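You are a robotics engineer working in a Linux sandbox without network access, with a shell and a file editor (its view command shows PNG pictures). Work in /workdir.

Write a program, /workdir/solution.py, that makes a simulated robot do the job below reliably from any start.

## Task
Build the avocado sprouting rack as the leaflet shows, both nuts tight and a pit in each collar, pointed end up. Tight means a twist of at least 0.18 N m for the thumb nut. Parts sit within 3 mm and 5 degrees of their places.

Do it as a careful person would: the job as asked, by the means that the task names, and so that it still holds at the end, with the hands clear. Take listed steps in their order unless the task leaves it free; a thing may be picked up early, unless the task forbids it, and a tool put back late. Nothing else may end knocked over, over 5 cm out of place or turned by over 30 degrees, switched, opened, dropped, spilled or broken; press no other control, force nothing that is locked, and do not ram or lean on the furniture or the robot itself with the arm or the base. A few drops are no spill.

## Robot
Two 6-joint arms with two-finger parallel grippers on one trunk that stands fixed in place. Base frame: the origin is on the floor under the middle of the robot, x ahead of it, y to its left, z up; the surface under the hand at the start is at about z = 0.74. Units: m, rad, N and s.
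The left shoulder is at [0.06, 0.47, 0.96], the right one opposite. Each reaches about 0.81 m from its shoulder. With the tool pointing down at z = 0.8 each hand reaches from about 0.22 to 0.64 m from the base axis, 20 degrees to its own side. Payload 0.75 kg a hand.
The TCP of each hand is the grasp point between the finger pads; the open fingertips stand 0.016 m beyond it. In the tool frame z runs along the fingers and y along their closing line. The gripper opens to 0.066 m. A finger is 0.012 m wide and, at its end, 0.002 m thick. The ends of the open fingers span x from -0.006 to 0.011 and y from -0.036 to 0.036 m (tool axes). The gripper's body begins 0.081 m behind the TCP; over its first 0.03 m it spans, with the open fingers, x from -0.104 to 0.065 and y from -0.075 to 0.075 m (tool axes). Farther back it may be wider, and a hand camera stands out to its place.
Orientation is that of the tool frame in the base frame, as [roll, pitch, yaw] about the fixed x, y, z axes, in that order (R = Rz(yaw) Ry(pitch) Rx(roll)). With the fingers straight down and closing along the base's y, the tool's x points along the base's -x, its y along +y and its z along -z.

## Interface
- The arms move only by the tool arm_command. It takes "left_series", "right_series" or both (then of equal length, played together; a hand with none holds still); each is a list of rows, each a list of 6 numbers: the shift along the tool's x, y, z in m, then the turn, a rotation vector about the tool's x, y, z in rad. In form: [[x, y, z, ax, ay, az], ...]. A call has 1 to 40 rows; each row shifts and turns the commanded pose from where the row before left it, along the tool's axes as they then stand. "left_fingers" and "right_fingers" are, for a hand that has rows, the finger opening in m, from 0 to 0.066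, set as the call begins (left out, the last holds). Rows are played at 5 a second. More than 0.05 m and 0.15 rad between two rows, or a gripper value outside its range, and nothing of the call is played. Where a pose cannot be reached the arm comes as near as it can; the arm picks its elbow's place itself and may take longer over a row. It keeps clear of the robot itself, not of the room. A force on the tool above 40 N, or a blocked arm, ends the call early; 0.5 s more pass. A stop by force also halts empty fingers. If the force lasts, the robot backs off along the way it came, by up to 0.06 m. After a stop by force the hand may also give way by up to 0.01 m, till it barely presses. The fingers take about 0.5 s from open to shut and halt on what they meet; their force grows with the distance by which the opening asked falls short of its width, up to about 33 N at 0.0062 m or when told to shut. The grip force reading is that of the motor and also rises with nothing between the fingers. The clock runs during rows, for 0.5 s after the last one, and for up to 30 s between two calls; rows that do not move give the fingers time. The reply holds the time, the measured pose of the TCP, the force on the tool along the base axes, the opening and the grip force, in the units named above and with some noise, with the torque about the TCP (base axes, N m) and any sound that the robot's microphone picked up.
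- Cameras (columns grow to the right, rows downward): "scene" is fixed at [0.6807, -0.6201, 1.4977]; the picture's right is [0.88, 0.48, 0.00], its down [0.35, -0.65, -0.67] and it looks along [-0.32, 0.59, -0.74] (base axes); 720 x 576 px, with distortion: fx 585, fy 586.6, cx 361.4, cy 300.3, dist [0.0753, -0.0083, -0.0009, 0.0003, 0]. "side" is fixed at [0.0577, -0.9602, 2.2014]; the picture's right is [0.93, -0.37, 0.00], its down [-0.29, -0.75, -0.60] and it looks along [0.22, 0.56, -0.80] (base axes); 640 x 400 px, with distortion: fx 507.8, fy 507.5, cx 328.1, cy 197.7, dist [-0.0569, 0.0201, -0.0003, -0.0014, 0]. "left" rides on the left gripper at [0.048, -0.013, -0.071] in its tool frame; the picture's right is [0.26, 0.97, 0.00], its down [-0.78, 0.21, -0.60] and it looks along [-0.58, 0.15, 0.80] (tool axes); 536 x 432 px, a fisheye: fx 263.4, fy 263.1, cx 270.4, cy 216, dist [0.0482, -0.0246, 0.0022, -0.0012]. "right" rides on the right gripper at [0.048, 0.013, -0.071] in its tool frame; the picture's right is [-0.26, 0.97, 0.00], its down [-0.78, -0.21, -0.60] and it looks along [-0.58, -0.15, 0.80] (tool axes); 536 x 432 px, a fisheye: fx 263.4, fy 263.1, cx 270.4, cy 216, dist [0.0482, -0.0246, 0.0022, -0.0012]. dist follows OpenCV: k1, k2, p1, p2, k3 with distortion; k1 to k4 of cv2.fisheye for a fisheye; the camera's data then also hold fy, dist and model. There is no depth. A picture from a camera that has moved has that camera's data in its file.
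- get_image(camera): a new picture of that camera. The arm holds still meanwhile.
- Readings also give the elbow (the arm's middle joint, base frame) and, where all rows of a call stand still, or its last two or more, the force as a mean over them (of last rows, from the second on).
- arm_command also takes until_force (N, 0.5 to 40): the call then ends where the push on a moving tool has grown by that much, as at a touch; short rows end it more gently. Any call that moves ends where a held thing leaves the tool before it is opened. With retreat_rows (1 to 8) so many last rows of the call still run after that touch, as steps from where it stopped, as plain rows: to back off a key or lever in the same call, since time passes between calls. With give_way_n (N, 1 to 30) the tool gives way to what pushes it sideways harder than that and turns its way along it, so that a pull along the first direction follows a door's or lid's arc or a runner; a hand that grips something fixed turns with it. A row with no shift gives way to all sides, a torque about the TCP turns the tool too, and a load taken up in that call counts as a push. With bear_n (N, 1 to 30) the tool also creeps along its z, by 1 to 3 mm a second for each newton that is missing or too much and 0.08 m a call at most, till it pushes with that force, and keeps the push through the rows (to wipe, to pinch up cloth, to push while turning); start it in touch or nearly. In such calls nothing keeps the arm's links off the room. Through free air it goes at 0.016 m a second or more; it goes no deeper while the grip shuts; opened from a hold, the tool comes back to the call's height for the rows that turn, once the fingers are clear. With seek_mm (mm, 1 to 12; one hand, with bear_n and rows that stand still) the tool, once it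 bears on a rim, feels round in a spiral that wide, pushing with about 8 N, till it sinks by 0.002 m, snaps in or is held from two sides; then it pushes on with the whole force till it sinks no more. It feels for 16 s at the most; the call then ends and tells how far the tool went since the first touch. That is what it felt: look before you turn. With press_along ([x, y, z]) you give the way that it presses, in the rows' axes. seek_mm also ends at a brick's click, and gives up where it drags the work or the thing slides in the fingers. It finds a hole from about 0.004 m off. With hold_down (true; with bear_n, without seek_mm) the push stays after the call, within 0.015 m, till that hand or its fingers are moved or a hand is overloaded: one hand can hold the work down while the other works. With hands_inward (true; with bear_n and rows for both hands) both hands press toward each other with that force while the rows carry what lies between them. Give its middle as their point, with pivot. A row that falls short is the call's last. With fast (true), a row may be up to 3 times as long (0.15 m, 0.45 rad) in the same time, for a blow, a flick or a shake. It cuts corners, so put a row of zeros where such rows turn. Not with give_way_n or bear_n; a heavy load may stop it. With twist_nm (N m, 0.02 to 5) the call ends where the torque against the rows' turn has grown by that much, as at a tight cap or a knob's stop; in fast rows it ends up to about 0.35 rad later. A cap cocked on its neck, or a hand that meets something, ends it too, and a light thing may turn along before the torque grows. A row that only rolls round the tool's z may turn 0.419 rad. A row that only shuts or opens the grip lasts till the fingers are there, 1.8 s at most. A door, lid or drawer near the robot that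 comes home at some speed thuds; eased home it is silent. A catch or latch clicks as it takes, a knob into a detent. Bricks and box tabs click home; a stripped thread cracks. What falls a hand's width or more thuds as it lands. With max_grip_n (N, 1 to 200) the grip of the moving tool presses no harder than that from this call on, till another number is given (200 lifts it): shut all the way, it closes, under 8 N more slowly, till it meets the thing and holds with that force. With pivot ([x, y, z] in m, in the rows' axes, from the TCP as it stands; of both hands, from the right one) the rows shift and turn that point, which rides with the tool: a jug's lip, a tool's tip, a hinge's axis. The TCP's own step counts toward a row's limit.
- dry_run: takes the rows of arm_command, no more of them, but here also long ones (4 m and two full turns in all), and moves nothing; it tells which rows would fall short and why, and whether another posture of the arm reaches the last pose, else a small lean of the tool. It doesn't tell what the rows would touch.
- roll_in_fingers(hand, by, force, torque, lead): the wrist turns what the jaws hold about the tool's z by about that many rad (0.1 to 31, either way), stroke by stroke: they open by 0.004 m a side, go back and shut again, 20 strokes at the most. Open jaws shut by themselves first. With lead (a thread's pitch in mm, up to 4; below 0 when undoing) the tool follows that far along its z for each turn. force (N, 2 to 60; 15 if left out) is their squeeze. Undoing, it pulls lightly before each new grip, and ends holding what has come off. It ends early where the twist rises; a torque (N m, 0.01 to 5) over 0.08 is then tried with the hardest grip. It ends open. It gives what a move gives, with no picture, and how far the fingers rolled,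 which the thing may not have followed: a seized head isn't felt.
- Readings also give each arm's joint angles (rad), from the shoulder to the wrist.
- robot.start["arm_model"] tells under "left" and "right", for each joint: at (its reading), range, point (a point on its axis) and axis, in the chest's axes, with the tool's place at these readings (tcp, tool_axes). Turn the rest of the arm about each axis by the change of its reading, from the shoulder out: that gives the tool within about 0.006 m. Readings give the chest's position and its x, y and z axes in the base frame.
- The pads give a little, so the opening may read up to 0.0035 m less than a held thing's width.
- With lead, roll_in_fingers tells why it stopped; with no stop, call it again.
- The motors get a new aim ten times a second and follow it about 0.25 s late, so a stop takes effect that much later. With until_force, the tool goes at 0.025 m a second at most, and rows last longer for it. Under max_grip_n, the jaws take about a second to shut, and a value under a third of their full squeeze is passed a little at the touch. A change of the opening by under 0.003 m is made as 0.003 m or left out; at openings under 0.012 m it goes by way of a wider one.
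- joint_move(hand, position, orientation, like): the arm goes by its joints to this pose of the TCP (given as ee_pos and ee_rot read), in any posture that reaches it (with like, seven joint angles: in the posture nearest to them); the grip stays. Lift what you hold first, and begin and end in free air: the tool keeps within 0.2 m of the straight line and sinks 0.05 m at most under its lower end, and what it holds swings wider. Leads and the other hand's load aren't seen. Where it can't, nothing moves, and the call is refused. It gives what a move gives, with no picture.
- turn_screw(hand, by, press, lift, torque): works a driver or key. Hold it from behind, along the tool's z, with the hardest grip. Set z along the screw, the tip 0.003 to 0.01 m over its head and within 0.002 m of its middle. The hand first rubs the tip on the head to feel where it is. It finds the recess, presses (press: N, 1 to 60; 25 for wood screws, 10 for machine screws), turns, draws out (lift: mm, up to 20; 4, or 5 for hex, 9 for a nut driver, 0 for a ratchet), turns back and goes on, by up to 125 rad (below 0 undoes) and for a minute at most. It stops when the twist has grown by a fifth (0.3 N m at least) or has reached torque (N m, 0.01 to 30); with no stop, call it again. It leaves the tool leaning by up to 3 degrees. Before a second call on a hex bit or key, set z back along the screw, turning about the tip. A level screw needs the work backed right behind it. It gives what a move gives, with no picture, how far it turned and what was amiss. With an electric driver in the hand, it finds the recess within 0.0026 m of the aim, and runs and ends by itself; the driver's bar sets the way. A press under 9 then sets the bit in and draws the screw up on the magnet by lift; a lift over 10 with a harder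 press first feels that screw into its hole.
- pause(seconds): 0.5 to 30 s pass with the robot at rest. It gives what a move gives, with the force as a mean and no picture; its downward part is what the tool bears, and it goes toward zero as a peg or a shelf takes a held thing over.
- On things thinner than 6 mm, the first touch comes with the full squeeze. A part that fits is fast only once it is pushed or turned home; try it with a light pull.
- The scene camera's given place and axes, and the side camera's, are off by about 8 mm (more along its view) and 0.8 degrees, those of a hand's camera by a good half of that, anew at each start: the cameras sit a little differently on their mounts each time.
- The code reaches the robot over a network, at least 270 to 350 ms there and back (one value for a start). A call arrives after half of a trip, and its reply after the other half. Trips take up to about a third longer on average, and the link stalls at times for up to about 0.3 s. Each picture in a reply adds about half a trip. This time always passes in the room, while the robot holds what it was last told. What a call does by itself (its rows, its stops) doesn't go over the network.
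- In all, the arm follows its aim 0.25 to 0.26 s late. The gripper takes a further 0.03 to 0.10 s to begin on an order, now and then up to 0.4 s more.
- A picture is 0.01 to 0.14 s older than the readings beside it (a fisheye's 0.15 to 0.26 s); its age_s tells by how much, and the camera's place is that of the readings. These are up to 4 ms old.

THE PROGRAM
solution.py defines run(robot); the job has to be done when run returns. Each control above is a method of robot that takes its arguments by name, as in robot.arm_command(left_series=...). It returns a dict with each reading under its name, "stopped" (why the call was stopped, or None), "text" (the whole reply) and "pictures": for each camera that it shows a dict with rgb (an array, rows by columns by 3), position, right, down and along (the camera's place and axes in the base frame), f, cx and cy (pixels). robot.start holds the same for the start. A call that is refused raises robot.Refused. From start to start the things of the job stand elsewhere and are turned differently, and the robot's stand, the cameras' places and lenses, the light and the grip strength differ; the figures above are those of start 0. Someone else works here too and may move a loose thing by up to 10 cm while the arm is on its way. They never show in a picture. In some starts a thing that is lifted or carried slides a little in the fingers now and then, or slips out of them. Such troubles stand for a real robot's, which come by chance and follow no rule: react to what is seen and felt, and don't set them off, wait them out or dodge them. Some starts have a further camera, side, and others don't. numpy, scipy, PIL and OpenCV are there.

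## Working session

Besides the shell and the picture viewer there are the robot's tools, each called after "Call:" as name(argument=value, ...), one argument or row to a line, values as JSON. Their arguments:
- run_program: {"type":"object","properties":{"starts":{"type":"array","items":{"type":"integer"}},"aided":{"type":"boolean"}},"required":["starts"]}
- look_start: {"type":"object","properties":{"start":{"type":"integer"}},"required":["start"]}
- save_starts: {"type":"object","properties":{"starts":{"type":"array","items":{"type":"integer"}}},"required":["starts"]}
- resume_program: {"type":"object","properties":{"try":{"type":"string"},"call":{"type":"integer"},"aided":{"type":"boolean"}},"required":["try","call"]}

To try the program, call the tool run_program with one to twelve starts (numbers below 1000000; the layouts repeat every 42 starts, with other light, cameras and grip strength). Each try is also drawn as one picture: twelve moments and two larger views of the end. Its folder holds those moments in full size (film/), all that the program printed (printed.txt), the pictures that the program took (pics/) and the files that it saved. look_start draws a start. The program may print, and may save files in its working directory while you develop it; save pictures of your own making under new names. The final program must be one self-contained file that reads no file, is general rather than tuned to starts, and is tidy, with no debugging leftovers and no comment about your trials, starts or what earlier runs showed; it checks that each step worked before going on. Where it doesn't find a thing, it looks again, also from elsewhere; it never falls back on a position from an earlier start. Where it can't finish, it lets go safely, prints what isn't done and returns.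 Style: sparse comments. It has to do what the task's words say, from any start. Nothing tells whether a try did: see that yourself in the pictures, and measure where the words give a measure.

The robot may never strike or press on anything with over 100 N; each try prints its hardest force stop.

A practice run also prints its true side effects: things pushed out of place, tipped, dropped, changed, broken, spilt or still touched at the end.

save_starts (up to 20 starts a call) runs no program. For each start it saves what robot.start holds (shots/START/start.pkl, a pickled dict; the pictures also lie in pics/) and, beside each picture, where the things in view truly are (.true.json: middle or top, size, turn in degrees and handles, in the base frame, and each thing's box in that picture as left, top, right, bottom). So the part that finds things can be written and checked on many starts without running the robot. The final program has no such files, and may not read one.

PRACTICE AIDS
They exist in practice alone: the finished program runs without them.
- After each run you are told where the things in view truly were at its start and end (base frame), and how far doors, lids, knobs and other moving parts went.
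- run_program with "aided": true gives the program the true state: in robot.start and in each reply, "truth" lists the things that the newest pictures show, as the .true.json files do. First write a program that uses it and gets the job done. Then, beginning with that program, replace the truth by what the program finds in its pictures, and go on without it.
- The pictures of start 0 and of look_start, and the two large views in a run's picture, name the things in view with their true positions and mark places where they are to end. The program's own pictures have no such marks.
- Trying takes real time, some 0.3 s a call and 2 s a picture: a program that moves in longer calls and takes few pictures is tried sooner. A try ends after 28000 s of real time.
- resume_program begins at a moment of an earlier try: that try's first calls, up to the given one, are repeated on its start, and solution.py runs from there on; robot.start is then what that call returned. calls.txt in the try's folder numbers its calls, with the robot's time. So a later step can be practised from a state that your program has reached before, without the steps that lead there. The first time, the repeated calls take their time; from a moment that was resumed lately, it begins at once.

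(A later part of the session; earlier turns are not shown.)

```bash
cd /workdir; grep -n "checkpoint" runs/028_start4/out.txt | tr '\n' ' '; awk '/tighten by right/{on=1} on' runs/028_start4/out.txt | grep -v "settled\|route\|shut" | cut -c1-170 | head -75
```

```text
35:--- checkpoint 68 t=158.1 real=153 51:--- checkpoint 89 t=216.1 real=195 84:--- checkpoint 127 t=293.3 real=266 117:--- checkpoint 172 t=379.5 real=351 181:--- checkpoint 254 t=500.9 real=510 196:--- checkpoint 273 t=545.1 real=543 234:--- checkpoint 321 t=628.7 real=639 314:--- checkpoint 404 t=832.9 real=890 342:--- checkpoint 436 t=894.5 real=951 495:--- checkpoint 577 t=1292.7 real=1383 575:--- checkpoint 649 t=1551.3 real=1620 646:--- checkpoint 721 t=1814.0 real=1844 tighten by right tilt 0 arc 260
      align 0.72/233 [ 1.5  0.8 -0.1]
      fit#439 nut 0.77/93/0.83 [0.1 0.1 0.0] [-0.2 -0.2 0.5]
    stroke False False [-0.01, 0.12, 0.09] [2.0, 2.1, 1.7] [ 0.5  1.1 -0.9]
      align 0.79/217 [ 0.3 -0.1 -0. ]
      fit#446 nut 0.68/106/0.74 [-0.2 -0.3 -0.0] [-0.3 -0.2 -0.0]
    height [-1.1 -0.1 92.3]
    stroke False False [0.0, 0.04, 0.05] [4.0, 2.8, 1.7] [-2.   0.9 -0.2]
      align 0.81/215 [-0.2 -0.1 -0.1]
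      fit#453 nut 0.65/106/0.78 [0.2 0.1 -0.0] [-0.2 -0.3 -0.0]
    height [-0.8  0.  91.6]
    stroke False False [-0.08, 0.1, 0.1] [2.9, 2.6, 2.2] [-1.5  0.7  0.5]
      align 0.80/215 [-0.   0.2  0.2]
      fit#461 nut 0.71/105/0.74 [0.0 -0.0 0.0] [-0.1 -0.2 0.0]
    height [-0.8 -0.  90.9]
    stroke False False [-0.05, -0.01, 0.06] [3.4, 3.5, 1.2] [-2.8  0.3 -0. ]
      align 0.80/214 [ 0.2 -0.2 -0.1]
      fit#468 nut 0.70/106/0.77 [-0.1 0.0 0.0] [-0.1 -0.1 0.0]
    height [-0.8 -0.  90.2]
    stroke False False [-0.04, 0.16, 0.07] [3.0, 2.6, 0.5] [-0.5  0.5 -1. ]
      align 0.79/216 [-0.2  0.2 -0. ]
      fit#476 nut 0.73/105/0.82 [0.0 -0.1 -0.0] [-0.0 -0.0 0.1]
    height [-0.7 -0.1 89.6]
    stroke False False [-0.03, -0.09, 0.1] [4.3, 2.2, 0.4] [-1.9  0.8 -1.2]
      align 0.79/213 [ 0.1  0.2 -0. ]
      fit#483 nut 0.72/105/0.71 [-0.0 -0.0 -0.0] [-0.0 -0.2 0.1]
    height [-0.7 -0.1 89.2]
    stroke False False [0.03, -0.01, 0.08] [3.4, 3.9, 2.2] [-2.   0.8  1.4]
      align 0.77/213 [-0.1 -0.2 -0.1]
      fit#490 nut 0.72/106/0.82 [-0.0 0.2 0.0] [-0.1 -0.2 -0.1]
    height [-0.6  0.1 89.6]
    stroke False False [-0.04, -0.06, 0.05] [3.5, 1.7, 0.7] [-1.5  0.5  1.1]
      align 0.75/215 [-0.8  0.8 -0.2]
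      fit#498 nut 0.47/116/0.78 [-0.1 0.3 -0.0] [-0.2 -0.4 0.1]
    height [-0.6  0.4 92.2]
   [#503 arm_command] stopped in row 10 (right hand): the torque grew by the amount asked; the commanded pose is now the measured one ['stopped in row 10 (right hand): th
    stroke True False [0.02, -0.06, -0.2] [-0.1, 0.7, -0.9] [-0.6 -0.4  1.4]
      align 0.64/206 [-1.5  0.5 -0.6]
      fit#506 nut 0.31/131/0.70 [1.5 1.6 -0.0] [0.0 0.1 -0.2]
TROUBLE the nut is not where it should be
      align 0.51/237 [ 0.3  2.4 -7.5]
      align 0.24/248 [-7.1 -3.5  0.2]
      fit#517 base 0.15/427/0.63 [-0.1 0.8 -0.0] [-0.0 0.0 -0.2]
   lost base [479. -28. 701.] 0.15260930229764452 427 0.630653938115456
   found base [483. -31. 738.] 1 0.5067044522484384 0.7282426973465875
      align 0.11/254 [ 0.6  1.  -0.1]
      align 0.18/254 [-2.3 -3.8 -1.1]
      fit#517 rail 0.14/512/0.20 [-0.9 0.5 -0.0] [0.0 0.0 -0.3]
   lost rail [489. -29. 887.] 0.13800761609899315 512 0.2007901127400877
      align 0.43/247 [ 0.8  1.  -1.7]
      align 0.49/248 [-2.5 -0.7  1.3]
      fit#517 nut 0.25/74/0.06 [-0.4 -0.3 -0.0] [0.0 0.0 0.8]
      align 0.43/251 [-1.7 -1.7  0.1]
      align 0.48/259 [ 0.9 -0.3  3.2]
      align 0.39/245 [0.6 1.3 0.3]
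      align 0.52/251 [-0.8  1.6  0.7]
      fit#534 base 0.46/1006/0.71 [0.0 0.0 0.0] [-0.0 -0.0 0.0]
      fit#534 vase 0.70/476/0.83 [-0.1 0.7 0.0] [0.1 0.0 0.1]
      fit#534 vase 0.72/661/0.82 [-0.1 0.6 0.4] [0.1 -0.0 0.1]
      fit#534 vase 0.68/541/0.80 [-0.2 0.1 -0.0] [0.0 -0.1 -0.8]
      align 0.00/0 [0. 0. 0.]
      align 0.41/245 [ 1.5  2.2 -0.6]
      align 0.51/248 [-1.1  0.9  1.2]
      align 0.53/250 [-1.   1.5  0.7]
      fit#534 nut 0.18/162/0.06 [0.1 -0.8 0.0] [-0.0 0.1 1.2]
   lost nut [ 496. -204.  899.] 0.18194693532859554 162 0.05555447055544394
      align 0.43/250 [-0. -0. -0.]
      align 0.49/260 [ 0.8 -0.9  3.8]
      align 0.43/245 [ 1.8  2.6 -0.9]
      align 0.52/248 [-1.   0.6  2. ]
      fit#577 base 0.47/1002/0.72 [0.0 -0.0 0.0] [0.0 0.0 0.0]
      fit#577 yellow 0.76/606/0.88 [-0.0 0.4 0.5] [0.1 0.0 0.3]
      fit#577 blue 0.76/688/0.92 [0.4 -0.6 0.6] [0.0 -0.2 0.3]
      fit#577 white 0.74/453/0.92 [-0.2 0.5 0.6] [-0.0 0.1 -0.2]
      fit#577 red 0.76/647/0.90 [-0.0 -0.7 0.8] [-0.0 0.1 0.2]
```

```bash
cd /workdir; awk '/tighten by right/{on=1} on' runs/028_start8/out.txt | grep -v "settled\|route" | cut -c1-170 | head -50; echo ======; awk '/tighten by right/{on=1} on' runs/028_start9/out.txt | grep -v "settled\|route" | cut -c1-170 | head -40
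```

```text
tighten by right tilt 0 arc 260
      align 0.72/229 [ 0.   1.8 -0.6]
      fit#427 nut 0.70/96/0.87 [-0.1 0.1 0.0] [-0.2 -0.0 0.3]
    shut 0.0249 13.3
    stroke False False [0.03, 0.02, 0.03] [1.3, -0.1, -1.2] [ 2.2 -0.7 -0.6]
      align 0.77/208 [ 0.3 -0.1  0.1]
      fit#435 nut 0.65/103/0.92 [0.7 -0.1 0.0] [-0.0 -0.3 -0.0]
    height [ 0.6 -0.2 92.3]
    shut 0.0252 16.0
    stroke False False [-0.02, -0.04, 0.1] [2.8, 1.1, 0.0] [ 1.4  0.1 -2.1]
      align 0.79/208 [-0.5 -0.  -0. ]
      fit#440 nut 0.68/104/0.93 [0.3 0.1 0.0] [-0.3 -0.3 -0.0]
    height [ 0.9 -0.2 91.6]
    shut 0.0252 12.4
    stroke False False [-0.04, 0.09, 0.04] [2.4, 1.6, 1.5] [ 0.8 -0.8  0.3]
      align 0.77/207 [-0.3 -0.1 -0.1]
      fit#447 nut 0.71/105/0.91 [0.1 -0.1 -0.0] [-0.2 -0.2 0.1]
    height [ 1.  -0.3 90.8]
    shut 0.0249 12.3
    stroke False False [-0.03, 0.05, 0.11] [2.5, 1.5, 0.8] [ 1.  -0.6 -1.3]
      align 0.78/207 [0.4 0.  0.1]
      fit#452 nut 0.71/104/0.93 [-0.0 0.1 -0.0] [-0.3 -0.2 0.0]
    height [ 1.  -0.3 90.1]
    shut 0.0255 13.1
    stroke False False [-0.06, 0.06, 0.06] [2.9, 0.6, 0.7] [ 0.7 -0.4 -1.2]
      align 0.77/207 [-0.   0.1 -0.1]
      fit#457 nut 0.71/105/0.92 [0.3 -0.0 -0.0] [-0.0 -0.2 0.1]
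    height [ 1.3 -0.4 89.4]
    shut 0.0252 13.4
    stroke False False [-0.11, -0.04, 0.05] [3.1, 0.2, 0.7] [ 1.2 -0.3 -1.6]
      align 0.78/208 [-0.1  0.   0.2]
      fit#462 nut 0.73/104/0.90 [0.2 0.1 -0.0] [0.1 -0.1 0.1]
    height [ 1.6 -0.3 88.6]
    shut 0.0252 12.8
    stroke False False [0.0, -0.05, 0.05] [2.2, 0.6, 0.3] [ 1.3 -0.7 -2.5]
      align 0.79/205 [ 0.1 -0.1 -0.2]
      fit#467 nut 0.71/105/0.91 [-0.0 0.2 -0.0] [-0.1 -0.1 -0.1]
    height [ 1.6 -0.2 87.7]
    shut 0.0255 12.5
    stroke False False [-0.07, 0.08, 0.04] [3.0, 0.5, 1.7] [ 1.2 -0.8 -1.1]
      align 0.79/208 [-0.2 -0.1  0.1]
      fit#472 nut 0.70/104/0.92 [0.0 0.4 -0.0] [-0.1 -0.1 0.0]
    height [ 1.7  0.2 86.6]
    shut 0.0249 13.2
   [#475 arm_command] stopped in row 7 (right hand): the torque grew by the amount asked; the commanded pose is now the measured one ['stopped in row 7 (right hand): the 
    stroke True False [-0.02, -0.01, -0.18] [-0.2, 0.6, -0.1] [-0.8  0.3 -0.5]
      align 0.80/201 [0.3 0.6 0.3]
      fit#478 nut 0.71/106/0.93 [0.0 0.7 0.0] [-0.1 -0.0 -0.0]
    height [ 1.8  0.9 85.1]
    shut 0.0249 32.8
======
tighten by right tilt 0 arc 260
      align 0.72/229 [ 1.4  0.6 -0.3]
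      fit#416 nut 0.74/94/0.78 [0.9 0.0 0.0] [-0.2 -0.2 0.3]
    shut 0.0248 12.9
    stroke False False [-0.04, -0.06, 0.1] [0.8, 1.6, -1.1] [-0.1  0.6 -1.1]
      align 0.78/208 [-0.   0.1 -0.1]
      fit#424 nut 0.66/106/0.76 [0.0 -0.2 -0.0] [-0.3 -0.5 0.0]
    height [ 0.2  0.2 92.3]
    shut 0.0252 15.3
    stroke False False [-0.06, 0.06, 0.05] [2.7, 2.7, 1.3] [-0.7  1.8 -2.3]
      align 0.78/209 [-0.4 -0.  -0. ]
      fit#429 nut 0.68/104/0.80 [0.2 0.1 -0.0] [-0.1 -0.5 0.0]
    height [ 0.4  0.3 91.6]
    shut 0.0252 12.5
    stroke False False [-0.05, 0.0, 0.05] [2.5, 2.0, -0.7] [-0.8  0.8 -2. ]
      align 0.81/205 [ 0.2 -0.2  0. ]
      fit#434 nut 0.72/106/0.79 [-0.4 -0.2 -0.0] [-0.2 -0.1 -0.0]
    height [ 0.1  0.1 90.8]
    shut 0.0248 15.5
    stroke False False [-0.02, 0.02, 0.04] [3.1, 3.8, 0.2] [-1.8  0.6 -0.7]
      align 0.82/206 [0.3 0.1 0.1]
      fit#440 nut 0.73/104/0.82 [0.1 0.1 -0.0] [-0.1 -0.2 -0.0]
    height [ 0.3  0.2 90.1]
    shut 0.0252 15.5
    stroke False False [-0.01, -0.08, 0.03] [2.2, 3.3, 0.9] [-2.1  0.5  0.3]
      align 0.78/206 [-0.2 -0.1  0.1]
      fit#447 nut 0.73/104/0.77 [0.2 0.1 0.0] [-0.1 -0.2 -0.0]
    height [ 0.5  0.2 89.4]
    shut 0.0248 12.4
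    stroke False False [-0.06, -0.06, 0.11] [3.4, 3.8, 0.4] [-2.2  1.   0.3]
      align 0.81/199 [-0.2  0.2 -0.2]
      fit#454 nut 0.72/106/0.76 [0.2 -0.1 0.0] [-0.0 -0.1 0.0]
    height [ 0.7  0.1 88.5]
    shut 0.0252 15.9
    stroke False False [-0.02, -0.06, 0.07] [3.7, 4.2, 0.7] [-2.4  1.7 -0.9]
      align 0.78/202 [-0.2  0.1  0.2]
      fit#461 nut 0.74/105/0.79 [0.1 0.3 -0.0] [-0.0 -0.1 0.0]
    height [ 0.8  0.4 87.5]
    shut 0.0252 15.7
    stroke False False [-0.01, 0.01, 0.03] [2.5, 3.1, 1.2] [-2.2  1.8 -0.6]
```

```bash
cd /workdir; ls; wc -l src/*
```

```text
cache
dev
pics
runs
shots
solution.py
src
start0
tmp
  168 src/a_geom.py
   43 src/b_errors.py
  150 src/c_arm.py
  111 src/d_view.py
  150 src/e_slam.py
  121 src/f_shapes.py
   21 src/f_shapez.py
  104 src/g_fit.py
  129 src/h_find.py
  157 src/i_scene.py
  190 src/j_plan.py
  367 src/k_job.py
 1711 total
```

```bash
cd /workdir; cat src/a_geom.py src/b_errors.py src/c_arm.py src/d_view.py
```

```text
"""Builds the avocado sprouting rack: posts, rail, nuts, vases, collars, pits."""
import collections
import contextlib
import copy
import functools
import itertools

import cv2
import numpy as np
from scipy.linalg import block_diag
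from scipy.spatial import KDTree
from scipy.spatial.transform import Rotation

MM = 1e-3
DEG = np.pi / 180
TABLE = 0.74
UP = np.array([0.0, 0.0, 1.0])
SIDE = {"right": 1, "left": -1}
OTHER = {"right": "left", "left": "right"}
OPEN = 0.066


class Failed(Exception):
    """A step that did not work."""


class NoWay(Failed):
    """A pose that an arm cannot get to."""


class Twisted(Failed):
    """A turn that ended at the twist asked for."""


# ---------------------------------------------------------------- geometry

def norm(v):
    return np.linalg.norm(v, axis=-1)


def unit(v):
    return v / (norm(v)[..., None] + 1e-12)


def turn(v):
    return cv2.Rodrigues(np.asarray(v, float))[0]


def turn_of(R):
    return Rotation.from_matrix(R).as_rotvec()


def rot_y(a):
    c, s = np.cos(a), np.sin(a)
    return np.array([[c, 0, s], [0, 1, 0], [-s, 0, c]])


def rot_z(a):
    c, s = np.cos(a), np.sin(a)
    return np.array([[c, -s, 0], [s, c, 0], [0, 0, 1]])


def wrap(a, period=2 * np.pi):
    return (a + period / 2) % period - period / 2


class Pose:
    def __init__(self, p=(0, 0, 0), R=np.eye(3)):
        self.p, self.R = np.array(p, float), np.array(R, float)

    def __matmul__(self, other):
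        if isinstance(other, Pose):
            return Pose(self.p + self.R @ other.p, self.R @ other.R)
        return np.asarray(other) @ self.R.T + self.p

    @property
    def inv(self):
        return Pose(-self.p @ self.R, self.R.T)

    @property
    def yaw(self):
        return np.arctan2(self.R[1, 0], self.R[0, 0])

    @property
    def lean(self):
        return np.arccos(np.clip(self.R[2, 2], -1, 1))

    def shifted(self, d):
        return Pose(self.p + d, self.R)

    def plus(self, x):
        return Pose(self.p + x[:3], turn(x[3:]) @ self.R)

    def minus(self, other):
        return np.r_[self.p - other.p, turn_of(self.R @ other.R.T)]


def upright(p, yaw=0.0):
    return Pose(p, rot_z(yaw))


def tool_pose(p, heading, tilt=0.0):
    """Fingers down, leaning by tilt towards the heading in which the hand camera looks."""
    return Pose(p, rot_z(heading) @ rot_y(np.pi - tilt))


# ---------------------------------------------------------------- kinematics

UPPER_ARM = np.array([0.06, 0.0, 0.3])
FOREARM = 0.3
HAND = 0.1997
Q_LOW = np.array([-2.9, -1.6, 0.4, -1.9, 0.16, -2.85])
Q_HIGH = np.array([2.9, 1.18, 2.9, 1.9, 2.0, 2.85])


def shoulder(hand):
    return np.array([0.06, -0.47 * SIDE[hand], 0.96])


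def chain(hand, q):
    """Tool pose, and a point on and the direction of each joint's axis."""
    R0 = rot_z(q[0])
    R1 = R0 @ rot_y(q[1])
    R2 = R1 @ rot_y(q[2])
    R3 = R2 @ rot_z(q[3])
    R4 = R3 @ rot_y(q[4])
    s = shoulder(hand)
    e = s + R1 @ UPPER_ARM
    w = e + R2[:, 2] * FOREARM
    axes = np.array([UP, R1[:, 1], R2[:, 1], R3[:, 2], R4[:, 1], R4[:, 2]])
    return Pose(w + R4[:, 2] * HAND, R4 @ rot_z(q[5])), np.array([s, s, e, w, w, w]), axes


def forward(hand, q):
    return chain(hand, q)[0]


def inverse(hand, pose, near=None):
    """Joint angles with the elbow up, or None out of reach."""
    w = pose.p - pose.R[:, 2] * HAND - shoulder(hand)
    a, d = norm(UPPER_ARM), norm(w)
    cos = (d * d - a * a - FOREARM ** 2) / (2 * a * FOREARM)
    if abs(cos) >= 1:
        return None
    bend, offset = np.arccos(cos), np.arctan2(UPPER_ARM[0], UPPER_ARM[2])
    q0 = np.arctan2(w[1], w[0])
    q1 = np.arctan2(norm(w[:2]), w[2]) - np.arctan2(FOREARM * np.sin(bend), a + FOREARM * cos) - offset
    q2 = bend + offset
    M = (rot_z(q0) @ rot_y(q1 + q2)).T @ pose.R
    q = np.array([q0, q1, q2, np.arctan2(M[1, 2], M[0, 2]), np.arccos(np.clip(M[2, 2], -1, 1)),
                  np.arctan2(M[2, 1], -M[2, 0])])
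    if near is not None:
        flipped = q * [1, 1, 1, 1, -1, 1] + [0, 0, 0, np.pi, 0, np.pi]
        q = min((near + wrap(c - near) for c in (q, flipped)), key=lambda c: norm(c - near))
    return q


def weight_torque(hand, q):
    tool, points, axes = chain(hand, q)
    masses = ((1, 0.8, 0.3 * points[1] + 0.7 * points[2]), (2, 0.75, 0.4 * points[2] + 0.6 * points[3]),
              (5, 0.8, points[3] + tool.R @ [-0.01, 0, 0.085]))
    torque = np.zeros(6)
    for link, mass, centre in masses:
        arm = centre - points
        torque += (np.arange(6) <= link) * 9.81 * mass * (axes[:, 1] * arm[:, 0] - axes[:, 0] * arm[:, 1])
    return torque


class ArmErrors:
    """Joint offsets, bending under weight and the camera's seat: what separates reading and truth."""

    SPREAD = np.r_[[0.025, 0.012, 0.012, 0.06, 0.04, 0.04], [1e-4, 0.001, 0.002, 0.01, 0.01, 1e-4],
                   [0.005] * 3, [0.007] * 3]

    def __init__(self, hand, start):
        self.hand, self.x = hand, np.zeros(len(self.SPREAD))
        self.expected, self.spread = self.x.copy(), self.SPREAD.copy()
        self.nominal_mount = tool_reading(start, hand).inv @ camera_reading(start["pictures"][hand])

    def bend(self, q):
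        return self.x[:6] + self.x[6:12] * weight_torque(self.hand, q)

    def tool(self, q):
        return forward(self.hand, q + self.bend(q))

    def joints(self, pose, near):
        q = inverse(self.hand, pose, near)
        return None if q is None else q - self.bend(q)

    @property
    def mount(self):
        return self.nominal_mount.plus(self.x[12:18])

    def camera(self, q):
        return self.tool(q) @ self.mount

    def camera_slopes(self, q):
        tool, points, axes = chain(self.hand, q + self.bend(q))
        joints = np.vstack([np.cross(axes, tool @ self.mount.p - points).T, axes.T])
        return np.hstack([joints, joints * weight_torque(self.hand, q), np.kron(np.eye(2), tool.R)])


def tool_reading(reply, hand):
    return Pose(reply[f"{hand}_ee_pos"], Rotation.from_euler("xyz", reply[f"{hand}_ee_rot"]).as_matrix())


def camera_reading(picture):
    axes = np.array([picture["right"], picture["down"], picture["along"]]).T
    return Pose(picture["position"], Rotation.from_matrix(axes).as_matrix())


# ---------------------------------------------------------------- motion

TIP = np.array([3.4, 0, 15.7]) * MM
FRICTION = np.array([3.5, 9.0, 7.0, 1.0, 0.5, 2.5]) * 1e-3
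SAG = np.array([0.0, 2.6, 2.6, 8.0, 8.0, 0.0]) * 1e-3


class Arm:
    """One arm, commanded in true poses; what its motors read is mapped through the calibration."""

    def __init__(self, rig, hand):
        self.rig, self.hand = rig, hand
        self.errors = ArmErrors(hand, rig.last)
        self.order = self.q - self.sag(self.q)
        self.held = self.hold = self.white = None

    def reading(self, name):
        return self.rig.last[f"{self.hand}_{name}"]

    @property
    def q(self):
        a, s = self.reading("joint angles"), SIDE[self.hand]
        rough = np.array([s * a[0], a[1], a[3], s * a[4], a[5], s * a[6]])
        q = inverse(self.hand, tool_reading(self.rig.last, self.hand), rough)
        return rough if q is None else q

    @property
    def pose(self):
        return self.errors.tool(self.q)

    @property
    def width(self):
        return self.reading("grip_width")

    @property
    def lead(self):
        """How far the motors' aim lies ahead of the joints: taken up by friction, or pressing."""
        return self.order - self.q + self.sag(self.q)

    @property
    def body(self):
        return Thing("hand", gripper(round(self.width / MM)), self.pose)

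    @property
    def limbs(self):
        return [self.body, forearm(self.hand, self.q)]

    def bulk(self):
        """Points on the hand and on what it holds, in the tool frame, and the room that each needs."""
        hand = self.body.shape
        load = self.hold.inv @ self.held.shape.hull if self.held else np.zeros((0, 3))
        return np.vstack([hand.points, load]), np.r_[hand.room, np.zeros(len(load))]

    def sag(self, q):
        return SAG * weight_torque(self.hand, q)

    def joints(self, pose, near=None):
        q = self.errors.joints(pose, self.q if near is None else near)
        if q is None:
            raise Failed(f"out of the {self.hand} arm's reach")
        return q

    def send(self, orders, fingers=None, **options):
        rows, longest = [], np.array([0.036, 0.125]) * (3 if options.get("fast") else 1)
        for a, b in zip([self.order, *orders], orders):
            for n in itertools.count(1):
                poses = [forward(self.hand, q) for q in np.linspace(a, b, n + 1)]
                steps = np.array([np.r_[s.p, turn_of(s.R)] for s in (c.inv @ d for c, d in zip(poses, poses[1:]))])
                if (norm(steps.reshape(-1, 2, 3)) < longest).all():
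                    break
            rows += steps.tolist()
        if fingers is not None:
            options[f"{self.hand}_fingers"] = float(np.clip(fingers, 0, OPEN))
        self.order = orders[-1]
        for first in range(0, len(rows), 40):
            reply = self.rig.call("arm_command", **{f"{self.hand}_series": rows[first:first + 40]}, **options)
            if reply["stopped"]:
                self.order = self.q - self.sag(self.q)
                stop = Twisted if "torque grew" in reply["stopped"] else Failed
                raise stop(f"the {self.hand} arm {reply['stopped']}")

    def follow(self, path, free=True, **options):
        """Runs through joint angles, leading each joint by its friction."""
        q, lead, orders = self.q, np.clip(self.lead, -FRICTION, FRICTION), []
        for ahead in path:
            lead = np.clip(lead + 8 * (ahead - q), -FRICTION, FRICTION)
            q = ahead
            orders.append(q + lead - self.sag(q))
        self.send(orders + orders[-1:], **options)
        if free:
            self.rest()

    def rest(self):
        """In free air no more than friction can hold a joint back."""
        self.order = self.order - self.lead + np.clip(self.lead, -1.3 * FRICTION - 0.003, 1.3 * FRICTION + 0.003)

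    def trace(self, poses, **options):
        self.follow(list(itertools.accumulate(poses, lambda q, pose: self.joints(pose, q), initial=self.q))[1:], **options)

    def move(self, goal, step=0.02, **options):
        start, change = self.pose, goal.minus(self.pose)
        n = 1 + int(max(norm(change[:3]) / step, norm(change[3:]) / (4 * step)))
        self.trace([start.plus(change * i / n) for i in range(1, n + 1)], **options)

    def rise(self, height, step=0.02, **options):
        self.move(within_reach(self.hand, self.pose.shifted(UP * height)), step, **options)

    def settle(self, goal, tolerance, points=TIP[None], tries=8):
        """Creeps up on a pose close by, till points of the tool are level with it within the tolerance."""
        lead = np.clip(self.lead, -FRICTION, FRICTION)
        for _ in range(tries):
            if norm((goal @ points - self.pose @ points) * [1, 1, 0.35]).max() < tolerance:
                break
            error = self.joints(goal) - self.q
            wanted = np.where(abs(error) > 1.5e-3, np.sign(error) * FRICTION, lead)
            self.send([self.order + 0.7 * error + 0.8 * (wanted - lead)] * 2)
            lead = wanted
        say('      settled', _, ((self.pose @ points - goal @ points) / MM).round(1).ravel())  # dev

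    def relax(self):
        """Stops pressing, without moving."""
        self.send([self.q - self.sag(self.q) + np.clip(self.lead, -FRICTION, FRICTION) * 0.3] * 2)

    def fingers(self, width, rows=3, **options):
        self.send([self.order] * rows, fingers=width, **options)


class Rig:
    """The robot and its latest readings."""

    def __init__(self, robot):
        self.robot, self.last = robot, robot.start
        self.arms = {hand: Arm(self, hand) for hand in SIDE}

    def call(self, name, **arguments):
        try:
            reply = getattr(self.robot, name)(**arguments)
        except self.robot.Refused as refusal:
            raise Failed(f"{name} was refused: {refusal}") from None
        if "left_ee_pos" in reply:
            self.last = reply
            for arm in self.arms.values():
                if arm.held:
                    arm.held.pose = arm.pose @ arm.hold.inv
        return reply

    def picture(self, camera):
        return self.call("get_image", camera=camera)["pictures"][camera]


# ---------------------------------------------------------------- pictures

# Sections of a finger in the tool frame: z, x from, x to, and y from, y to beyond half the opening.
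FINGER = np.array([[15.7, -1.5, 8.3, -0.2, 2], [0, -7, 11.3, 1.4, 8.5], [-15, -12.5, 14.3, 2.9, 15],
                   [-27, -18, 16.5, 4.1, 20], [-38, -28, 24.5, 5.3, 25], [-48, -28, 24, 6.3, 28],
                   [-73, -23, 19, 7, 30]]) * MM
FINGER_EDGES = np.array([[[-1.5, -0.17, 15.7], [-19.8, 4.96, -34.3]], [[0, -0.17, 15.7], [6.7, -0.17, 15.7]],
                         [[8.24, 1.93, 15.7], [14.25, 15, -14.3]]]) * MM


def finger_corners(width):
    """Corners of both fingers' sections: (finger, section, corner, xyz)."""
    one = FINGER[:, [[1, 3, 0], [1, 4, 0], [2, 4, 0], [2, 3, 0]]] + [0, width / 2, 0]
    return np.array([one, one * [1, -1, 1]])


class View:
    """A hand camera's picture with its lens and its pose."""

    def __init__(self, picture, arm):
        self.rgb = np.ascontiguousarray(picture["rgb"], np.float32)
        self.focal = np.array([picture["f"], picture["fy"]])
        self.middle = np.array([picture["cx"], picture["cy"]])
        self.dist = picture["dist"]
        self.hand, self.width, self.white = arm.hand, arm.width, arm.white
        q = inverse(arm.hand, camera_reading(picture) @ arm.errors.nominal_mount.inv, arm.q)
        self.q = arm.q if q is None else q
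        self.pose = arm.errors.camera(self.q)
        self.blocked = arm.rig.arms[OTHER[arm.hand]].body
        self.mask(arm.errors.mount)

    def stretch(self, angle):
        k, a2 = self.dist, angle * angle
        return 1 + a2 * (k[0] + a2 * (k[1] + a2 * (k[2] + a2 * k[3])))

    def pixels(self, local):
        r = np.hypot(local[..., 0], local[..., 1]) + 1e-12
        angle = np.arctan2(r, local[..., 2])
        return self.middle + self.focal * local[..., :2] * (angle * self.stretch(np.minimum(angle, 1.4)) / r)[..., None]

    def project(self, points):
        return self.pixels((points - self.pose.p) @ self.pose.R)

    def rays(self, pixels):
        xy = (pixels - self.middle) / self.focal
        r = angle = norm(xy) + 1e-12
        for _ in range(6):
            angle = r / self.stretch(angle)
        return np.concatenate([xy * (np.sin(angle) / r)[..., None], np.cos(angle)[..., None]], -1)

    def mask(self, mount, margin=3):
        """Marks the pixels that show neither the fingers nor the lens's dark corners."""
        free = np.zeros(self.rgb.shape[:2], np.uint8)
        cv2.circle(free, np.int32(self.middle), int(1.09 * self.focal[0]), 1, -1)
        corners = finger_corners(self.width)
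        rings = np.concatenate([corners, (corners + np.roll(corners, 1, 2)) / 2], 2)
        for finger in self.pixels(mount.inv @ rings):
            for pair in zip(finger, finger[1:]):
                cv2.fillConvexPoly(free, cv2.convexHull(np.int32(np.concatenate(pair) + 0.5)), 0)
        free[-25:] = 0
        self.free = cv2.erode(free, np.ones((2 * margin + 1,) * 2, np.uint8), borderValue=0)

    def shows(self, pixels):
        at = np.clip(pixels + 0.5, 0, np.array(self.free.shape[::-1]) - 1).astype(int)
        return self.free[at[..., 1], at[..., 0]] > 0

    def colours(self, pixels):
        flat = np.float32(pixels).reshape(-1, 2)
        rows = np.resize(flat, (len(flat) // 256 + 1, 256, 2))
        colours = cv2.remap(self.rgb, rows, None, cv2.INTER_LINEAR).reshape(-1, 3)
        return colours[:len(flat)].reshape(*pixels.shape[:-1], 3)


class Edges:
    """The contrast across the picture of a model's edges, up to some pixels to either side."""

    def __init__(self, view, points, tangents, reach):
        self.view, self.points, self.reach = view, points, reach
        self.at = view.project(points)
        moved = (view.project(points[:, None] + 1e-5 * np.eye(3)) - self.at[:, None]) / 1e-5
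        along = unit(np.einsum("nij,ni->nj", moved, tangents))
        self.across = along[:, ::-1] * [1, -1]
        self.slopes = np.einsum("nij,nj->ni", moved, self.across)
        line = self.at[:, None] + np.arange(-reach - 2, reach + 3)[:, None] * self.across[:, None]
        strip = view.colours(line[:, :, None] + np.array([-1.5, 0, 1.5])[:, None] * along[:, None, None]).mean(2)
        self.contrast = norm(strip[:, 2:] - strip[:, :-2]) / (norm(strip).mean(1, keepdims=True) + 40)

    def by_pose(self, origin):
        return np.hstack([self.slopes, np.cross(self.points - origin, self.slopes)])

    def nearest(self):
        """Offset in pixels and strength, from 0 to 1, of the likeliest edge for each point."""
        before, here, after = self.contrast[:, :-2], self.contrast[:, 1:-1], self.contrast[:, 2:]
        offsets = np.arange(-self.reach, self.reach + 1)
        strength = (here >= before) * (here > after) * here ** 2 / (here ** 2 + 0.06 ** 2)
        best = np.arange(len(here)), (strength * np.sqrt(here) * np.exp(-2 * (offsets / self.reach) ** 2)).argmax(1)
        a, b, c = before[best], here[best], after[best]
        return offsets[best[1]] + np.clip((c - a) / (2 * (2 * b - a - c) + 1e-9), -0.5, 0.5), strength[best]


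def finger_equations(view, mount, reach):
    """Normal equations in the camera's seat from the outlines of the open fingers."""
    view.pose = mount
    lines = np.concatenate([(FINGER_EDGES + [0, view.width / 2, 0]) * [1, s, 1] for s in (1, -1)])
    points = np.linspace(lines[:, 0], lines[:, 1], 14)[1:-1].reshape(-1, 3)
    edges = Edges(view, points, np.tile(lines[:, 1] - lines[:, 0], (12, 1)), reach)
    offset, strength = edges.nearest()
    J, weight = edges.by_pose(mount.p), strength / (0.35 ** 2 + (2 * offset / reach) ** 2)
    return J.T * weight @ J, J.T @ (weight * offset)
```

```bash
cd /workdir; cat src/i_scene.py
```

```text
# ---------------------------------------------------------------- the scene

PARTS = {"base": 1, "rail": 1, **dict.fromkeys(COLLARS, 1), "pit": 4, "vase": 4, "post": 2, "nut": 2}
BENCH = np.array([[0.2, -0.62], [0.76, 0.54]])


class Scene:
    """What is known about the table: its height and bare places, the parts, and whatever else stands on it."""

    def __init__(self):
        self.things, self.table, self.clutter, self.bare = [], TABLE, None, None
        self.lost = [Thing(kind, SHAPES[kind], None) for kind, count in PARTS.items() for _ in range(count)]

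    def of(self, kind):
        return [thing for thing in self.things if thing.kind == kind]

    def bears(self, thing):
        return any(other.seat and thing in other.seat.supports for other in self.things)

    def lose(self, thing):
        say('   lost', thing.kind, (thing.pose.p / MM).round(), thing.support, thing.seen, thing.tint)  # dev
        self.things.remove(thing)
        self.lost.append(thing)
        thing.seat = None

    def carry(self, change):
        """Moves the base along with all that stands in it."""
        for thing in self.things:
            if thing.seat or thing.kind == "base":
                thing.pose = change @ thing.pose

    def discover(self, views, fallen=False):
        for kind in PARTS:
            lost = [thing for thing in self.lost if thing.kind == kind]
            poses = [pose.shifted(UP * (self.table + 4 * MM)) for pose in stances(kind, fallen)]
            for thing, found in zip(lost, find(kind, poses, views, *BENCH, self.things, len(lost)) if lost else ()):
                before, thing.pose = thing.pose, found.pose
                thing.support, thing.tint, thing.seen = found.support, found.tint, found.seen  # dev
                if before and kind == "base":
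                    self.carry(thing.pose @ before.inv)
                if before: say('   found', kind, (thing.pose.p / MM).round(), round(thing.pose.lean / DEG), found.support, found.tint)  # dev
                self.lost.remove(thing)
                self.things.append(thing)

    def align(self, views):
        """Shifts the rack to where the first view shows it, and the other views till they agree."""
        frame = ([rail for rail in self.of("rail") if rail.seat] + self.of("base"))[0]
        for view in views:
            before, root = frame.pose, spread([2.5, 2.5, 1.5], [0.02, 0.02, 0.6]) if view is views[0] else spread(3, 0.4)
            search(frame, [view], root, self.things)
            refine({frame: root}, [view], self.things)
            change, frame.pose = frame.pose @ before.inv, before
            say(f'      align {frame.support:.2f}/{frame.seen}', ((change @ before.p - before.p) / MM).round(1))  # dev
            if frame.seen >= 40 and frame.support > 0.38:
                if view is views[0]:
                    self.carry(change)
                else:
                    view.pose = change.inv @ view.pose
        return views

    def fit(self, roots, views):
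        """Updates those of the things that the pictures show."""
        before, views = {thing: thing.pose for thing in roots}, [copy.copy(view) for view in views]
        for thing, root in roots.items():
            search(thing, views, root, self.things)
        refine(roots, views, self.things)
        for thing in roots:
            thing.tint = tint(thing, views, self.things)
        show(roots, before, views, self.things)  # dev
        for thing in roots:
            if not thing.present:
                thing.pose = before[thing]

    def review(self, things, views):
        """Takes the things for lost that pictures ought to show, and don't."""
        for thing in things:
            close = [view for view in nearest(views, thing.middle, 4) if norm(view.pose.p - thing.middle) < 0.35]
            if len(close) >= 2:
                if thing.seat or thing.kind == "base":
                    self.align(close)
                self.fit({thing: standing(thing)}, close)
                if thing.gone:
                    self.lose(thing)

    def map(self, views, landmarks):
        self.table = self.of("base")[0].pose.p[2] - 0.3 * MM
        a, b = (post.pose for post in self.of("post"))
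        if abs(norm(b.p - a.p) - 0.08) < 4 * MM and min(a.p[2], b.p[2]) > self.table + 6 * MM:
            self.things.append(Thing("holder", HOLDER, upright((a.p + b.p) / 2, np.arctan2(*(b.p - a.p)[1::-1]))))
        apart = np.min([t.shape.distance(t.pose.inv @ landmarks, holes=False) for t in self.things], 0) > 0.015
        high = landmarks[apart & (landmarks[:, 2] > self.table + 0.025) & (landmarks[:, 0] > 0.35)]
        self.clutter = KDTree(high[KDTree(high).query(high, 4)[0][:, -1] < 0.04])
        bare = cv2.blur(likeness("table", grid(*BENCH, self.table), views), (3, 3)) > 0.35
        self.bare = cv2.distanceTransform(np.pad(np.uint8(bare), 1), cv2.DIST_L2, 5)[1:-1, 1:-1] * CELL

    def clearance(self, points, room=0, without=(), also=()):
        """The least distance, up to 4 cm, from points to anything."""
        gap = np.minimum(points[:, 2] - self.table, 0.04)
        if self.clutter is not None:
            gap = np.minimum(gap, self.clutter.query(points, distance_upper_bound=0.06)[0] - 0.015)
        for thing in [t for t in self.things if t not in without] + list(also):
            local = thing.pose.inv @ points
            near = (abs(local - np.clip(local, *thing.shape.box)) < 0.04).all(1)
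            if near.any():
                gap[near] = np.minimum(gap[near], thing.shape.distance(local[near]))
        return (gap - room).min()

    def spots(self, thing, count=4):
        """Bare places that lie as close as can be to both shoulders."""
        places, found = grid(*BENCH, self.table)[self.bare > thing.shape.box[1, 0] + 0.018], []
        for other in self.things:
            if other is not thing and len(places):
                places = places[other.distance(places + UP * 0.01) > thing.shape.box[1, 0] + 0.025]
        while len(found) < count and len(places):
            far = np.max([norm(places - shoulder(hand)) for hand in SIDE], 0)
            found.append(places[(np.maximum(far, 0.6) + 0.2 * abs(places[:, 0] - 0.35) + 0.1 * abs(places[:, 1])).argmin()])
            places = places[norm(places - found[-1]) > 0.04]
        return found


def standing(thing):
    """How far a thing that stands still may be from where it is thought to be."""
    if thing.shape in (BASE, RAIL):
        return spread([1.2, 1.2, 0.1], [0.02, 0.02, 0.4]) if thing.seat or thing.shape is BASE else spread([2.5, 2.5, 0.7], [0.1, 0.1, 0.8])
    if thing.seat:
        return spread([0.8, 0.8, 0.1], [0.3, 0.3, 1], lever=-UP * thing.shape.height)
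    return spread([2.5, 2.5, 0.7], [0.3, 0.3, 1.5])


class Seat:
    """Where a part goes in the rack, as a point of each thing that bears it; how deep it goes in, and how true, in mm."""

    def __init__(self, base, anchors, depth, aim, press=2.5):
        self.base, self.anchors, self.supports = base, anchors, list(anchors)
        self.depth, self.aim, self.press = depth * MM, aim * MM, press * MM

    @property
    def pose(self):
        points = [thing.pose @ (np.array(point) * MM) for thing, point in self.anchors.items()]
        along = self.base.pose.R.T @ (points[-1] - points[0])
        yaw = np.arctan2(along[1], along[0]) if norm(along) > 0.1 else 0
        return Pose(np.mean(points, 0), self.base.pose.R @ rot_z(yaw))

    def miss(self, thing):
        """How far a part lies from here, and how much it leans."""
        return norm(thing.middle - self.pose @ thing.shape.box.mean(0)), (self.pose.inv @ thing.pose).lean


class Spot:
    """A place on the table where a part waits for the other hand, or for a better hold."""

    supports, depth, aim, press = (), 0, 3 * MM, 2.5 * MM

    def __init__(self, pose):
        self.pose = pose
```

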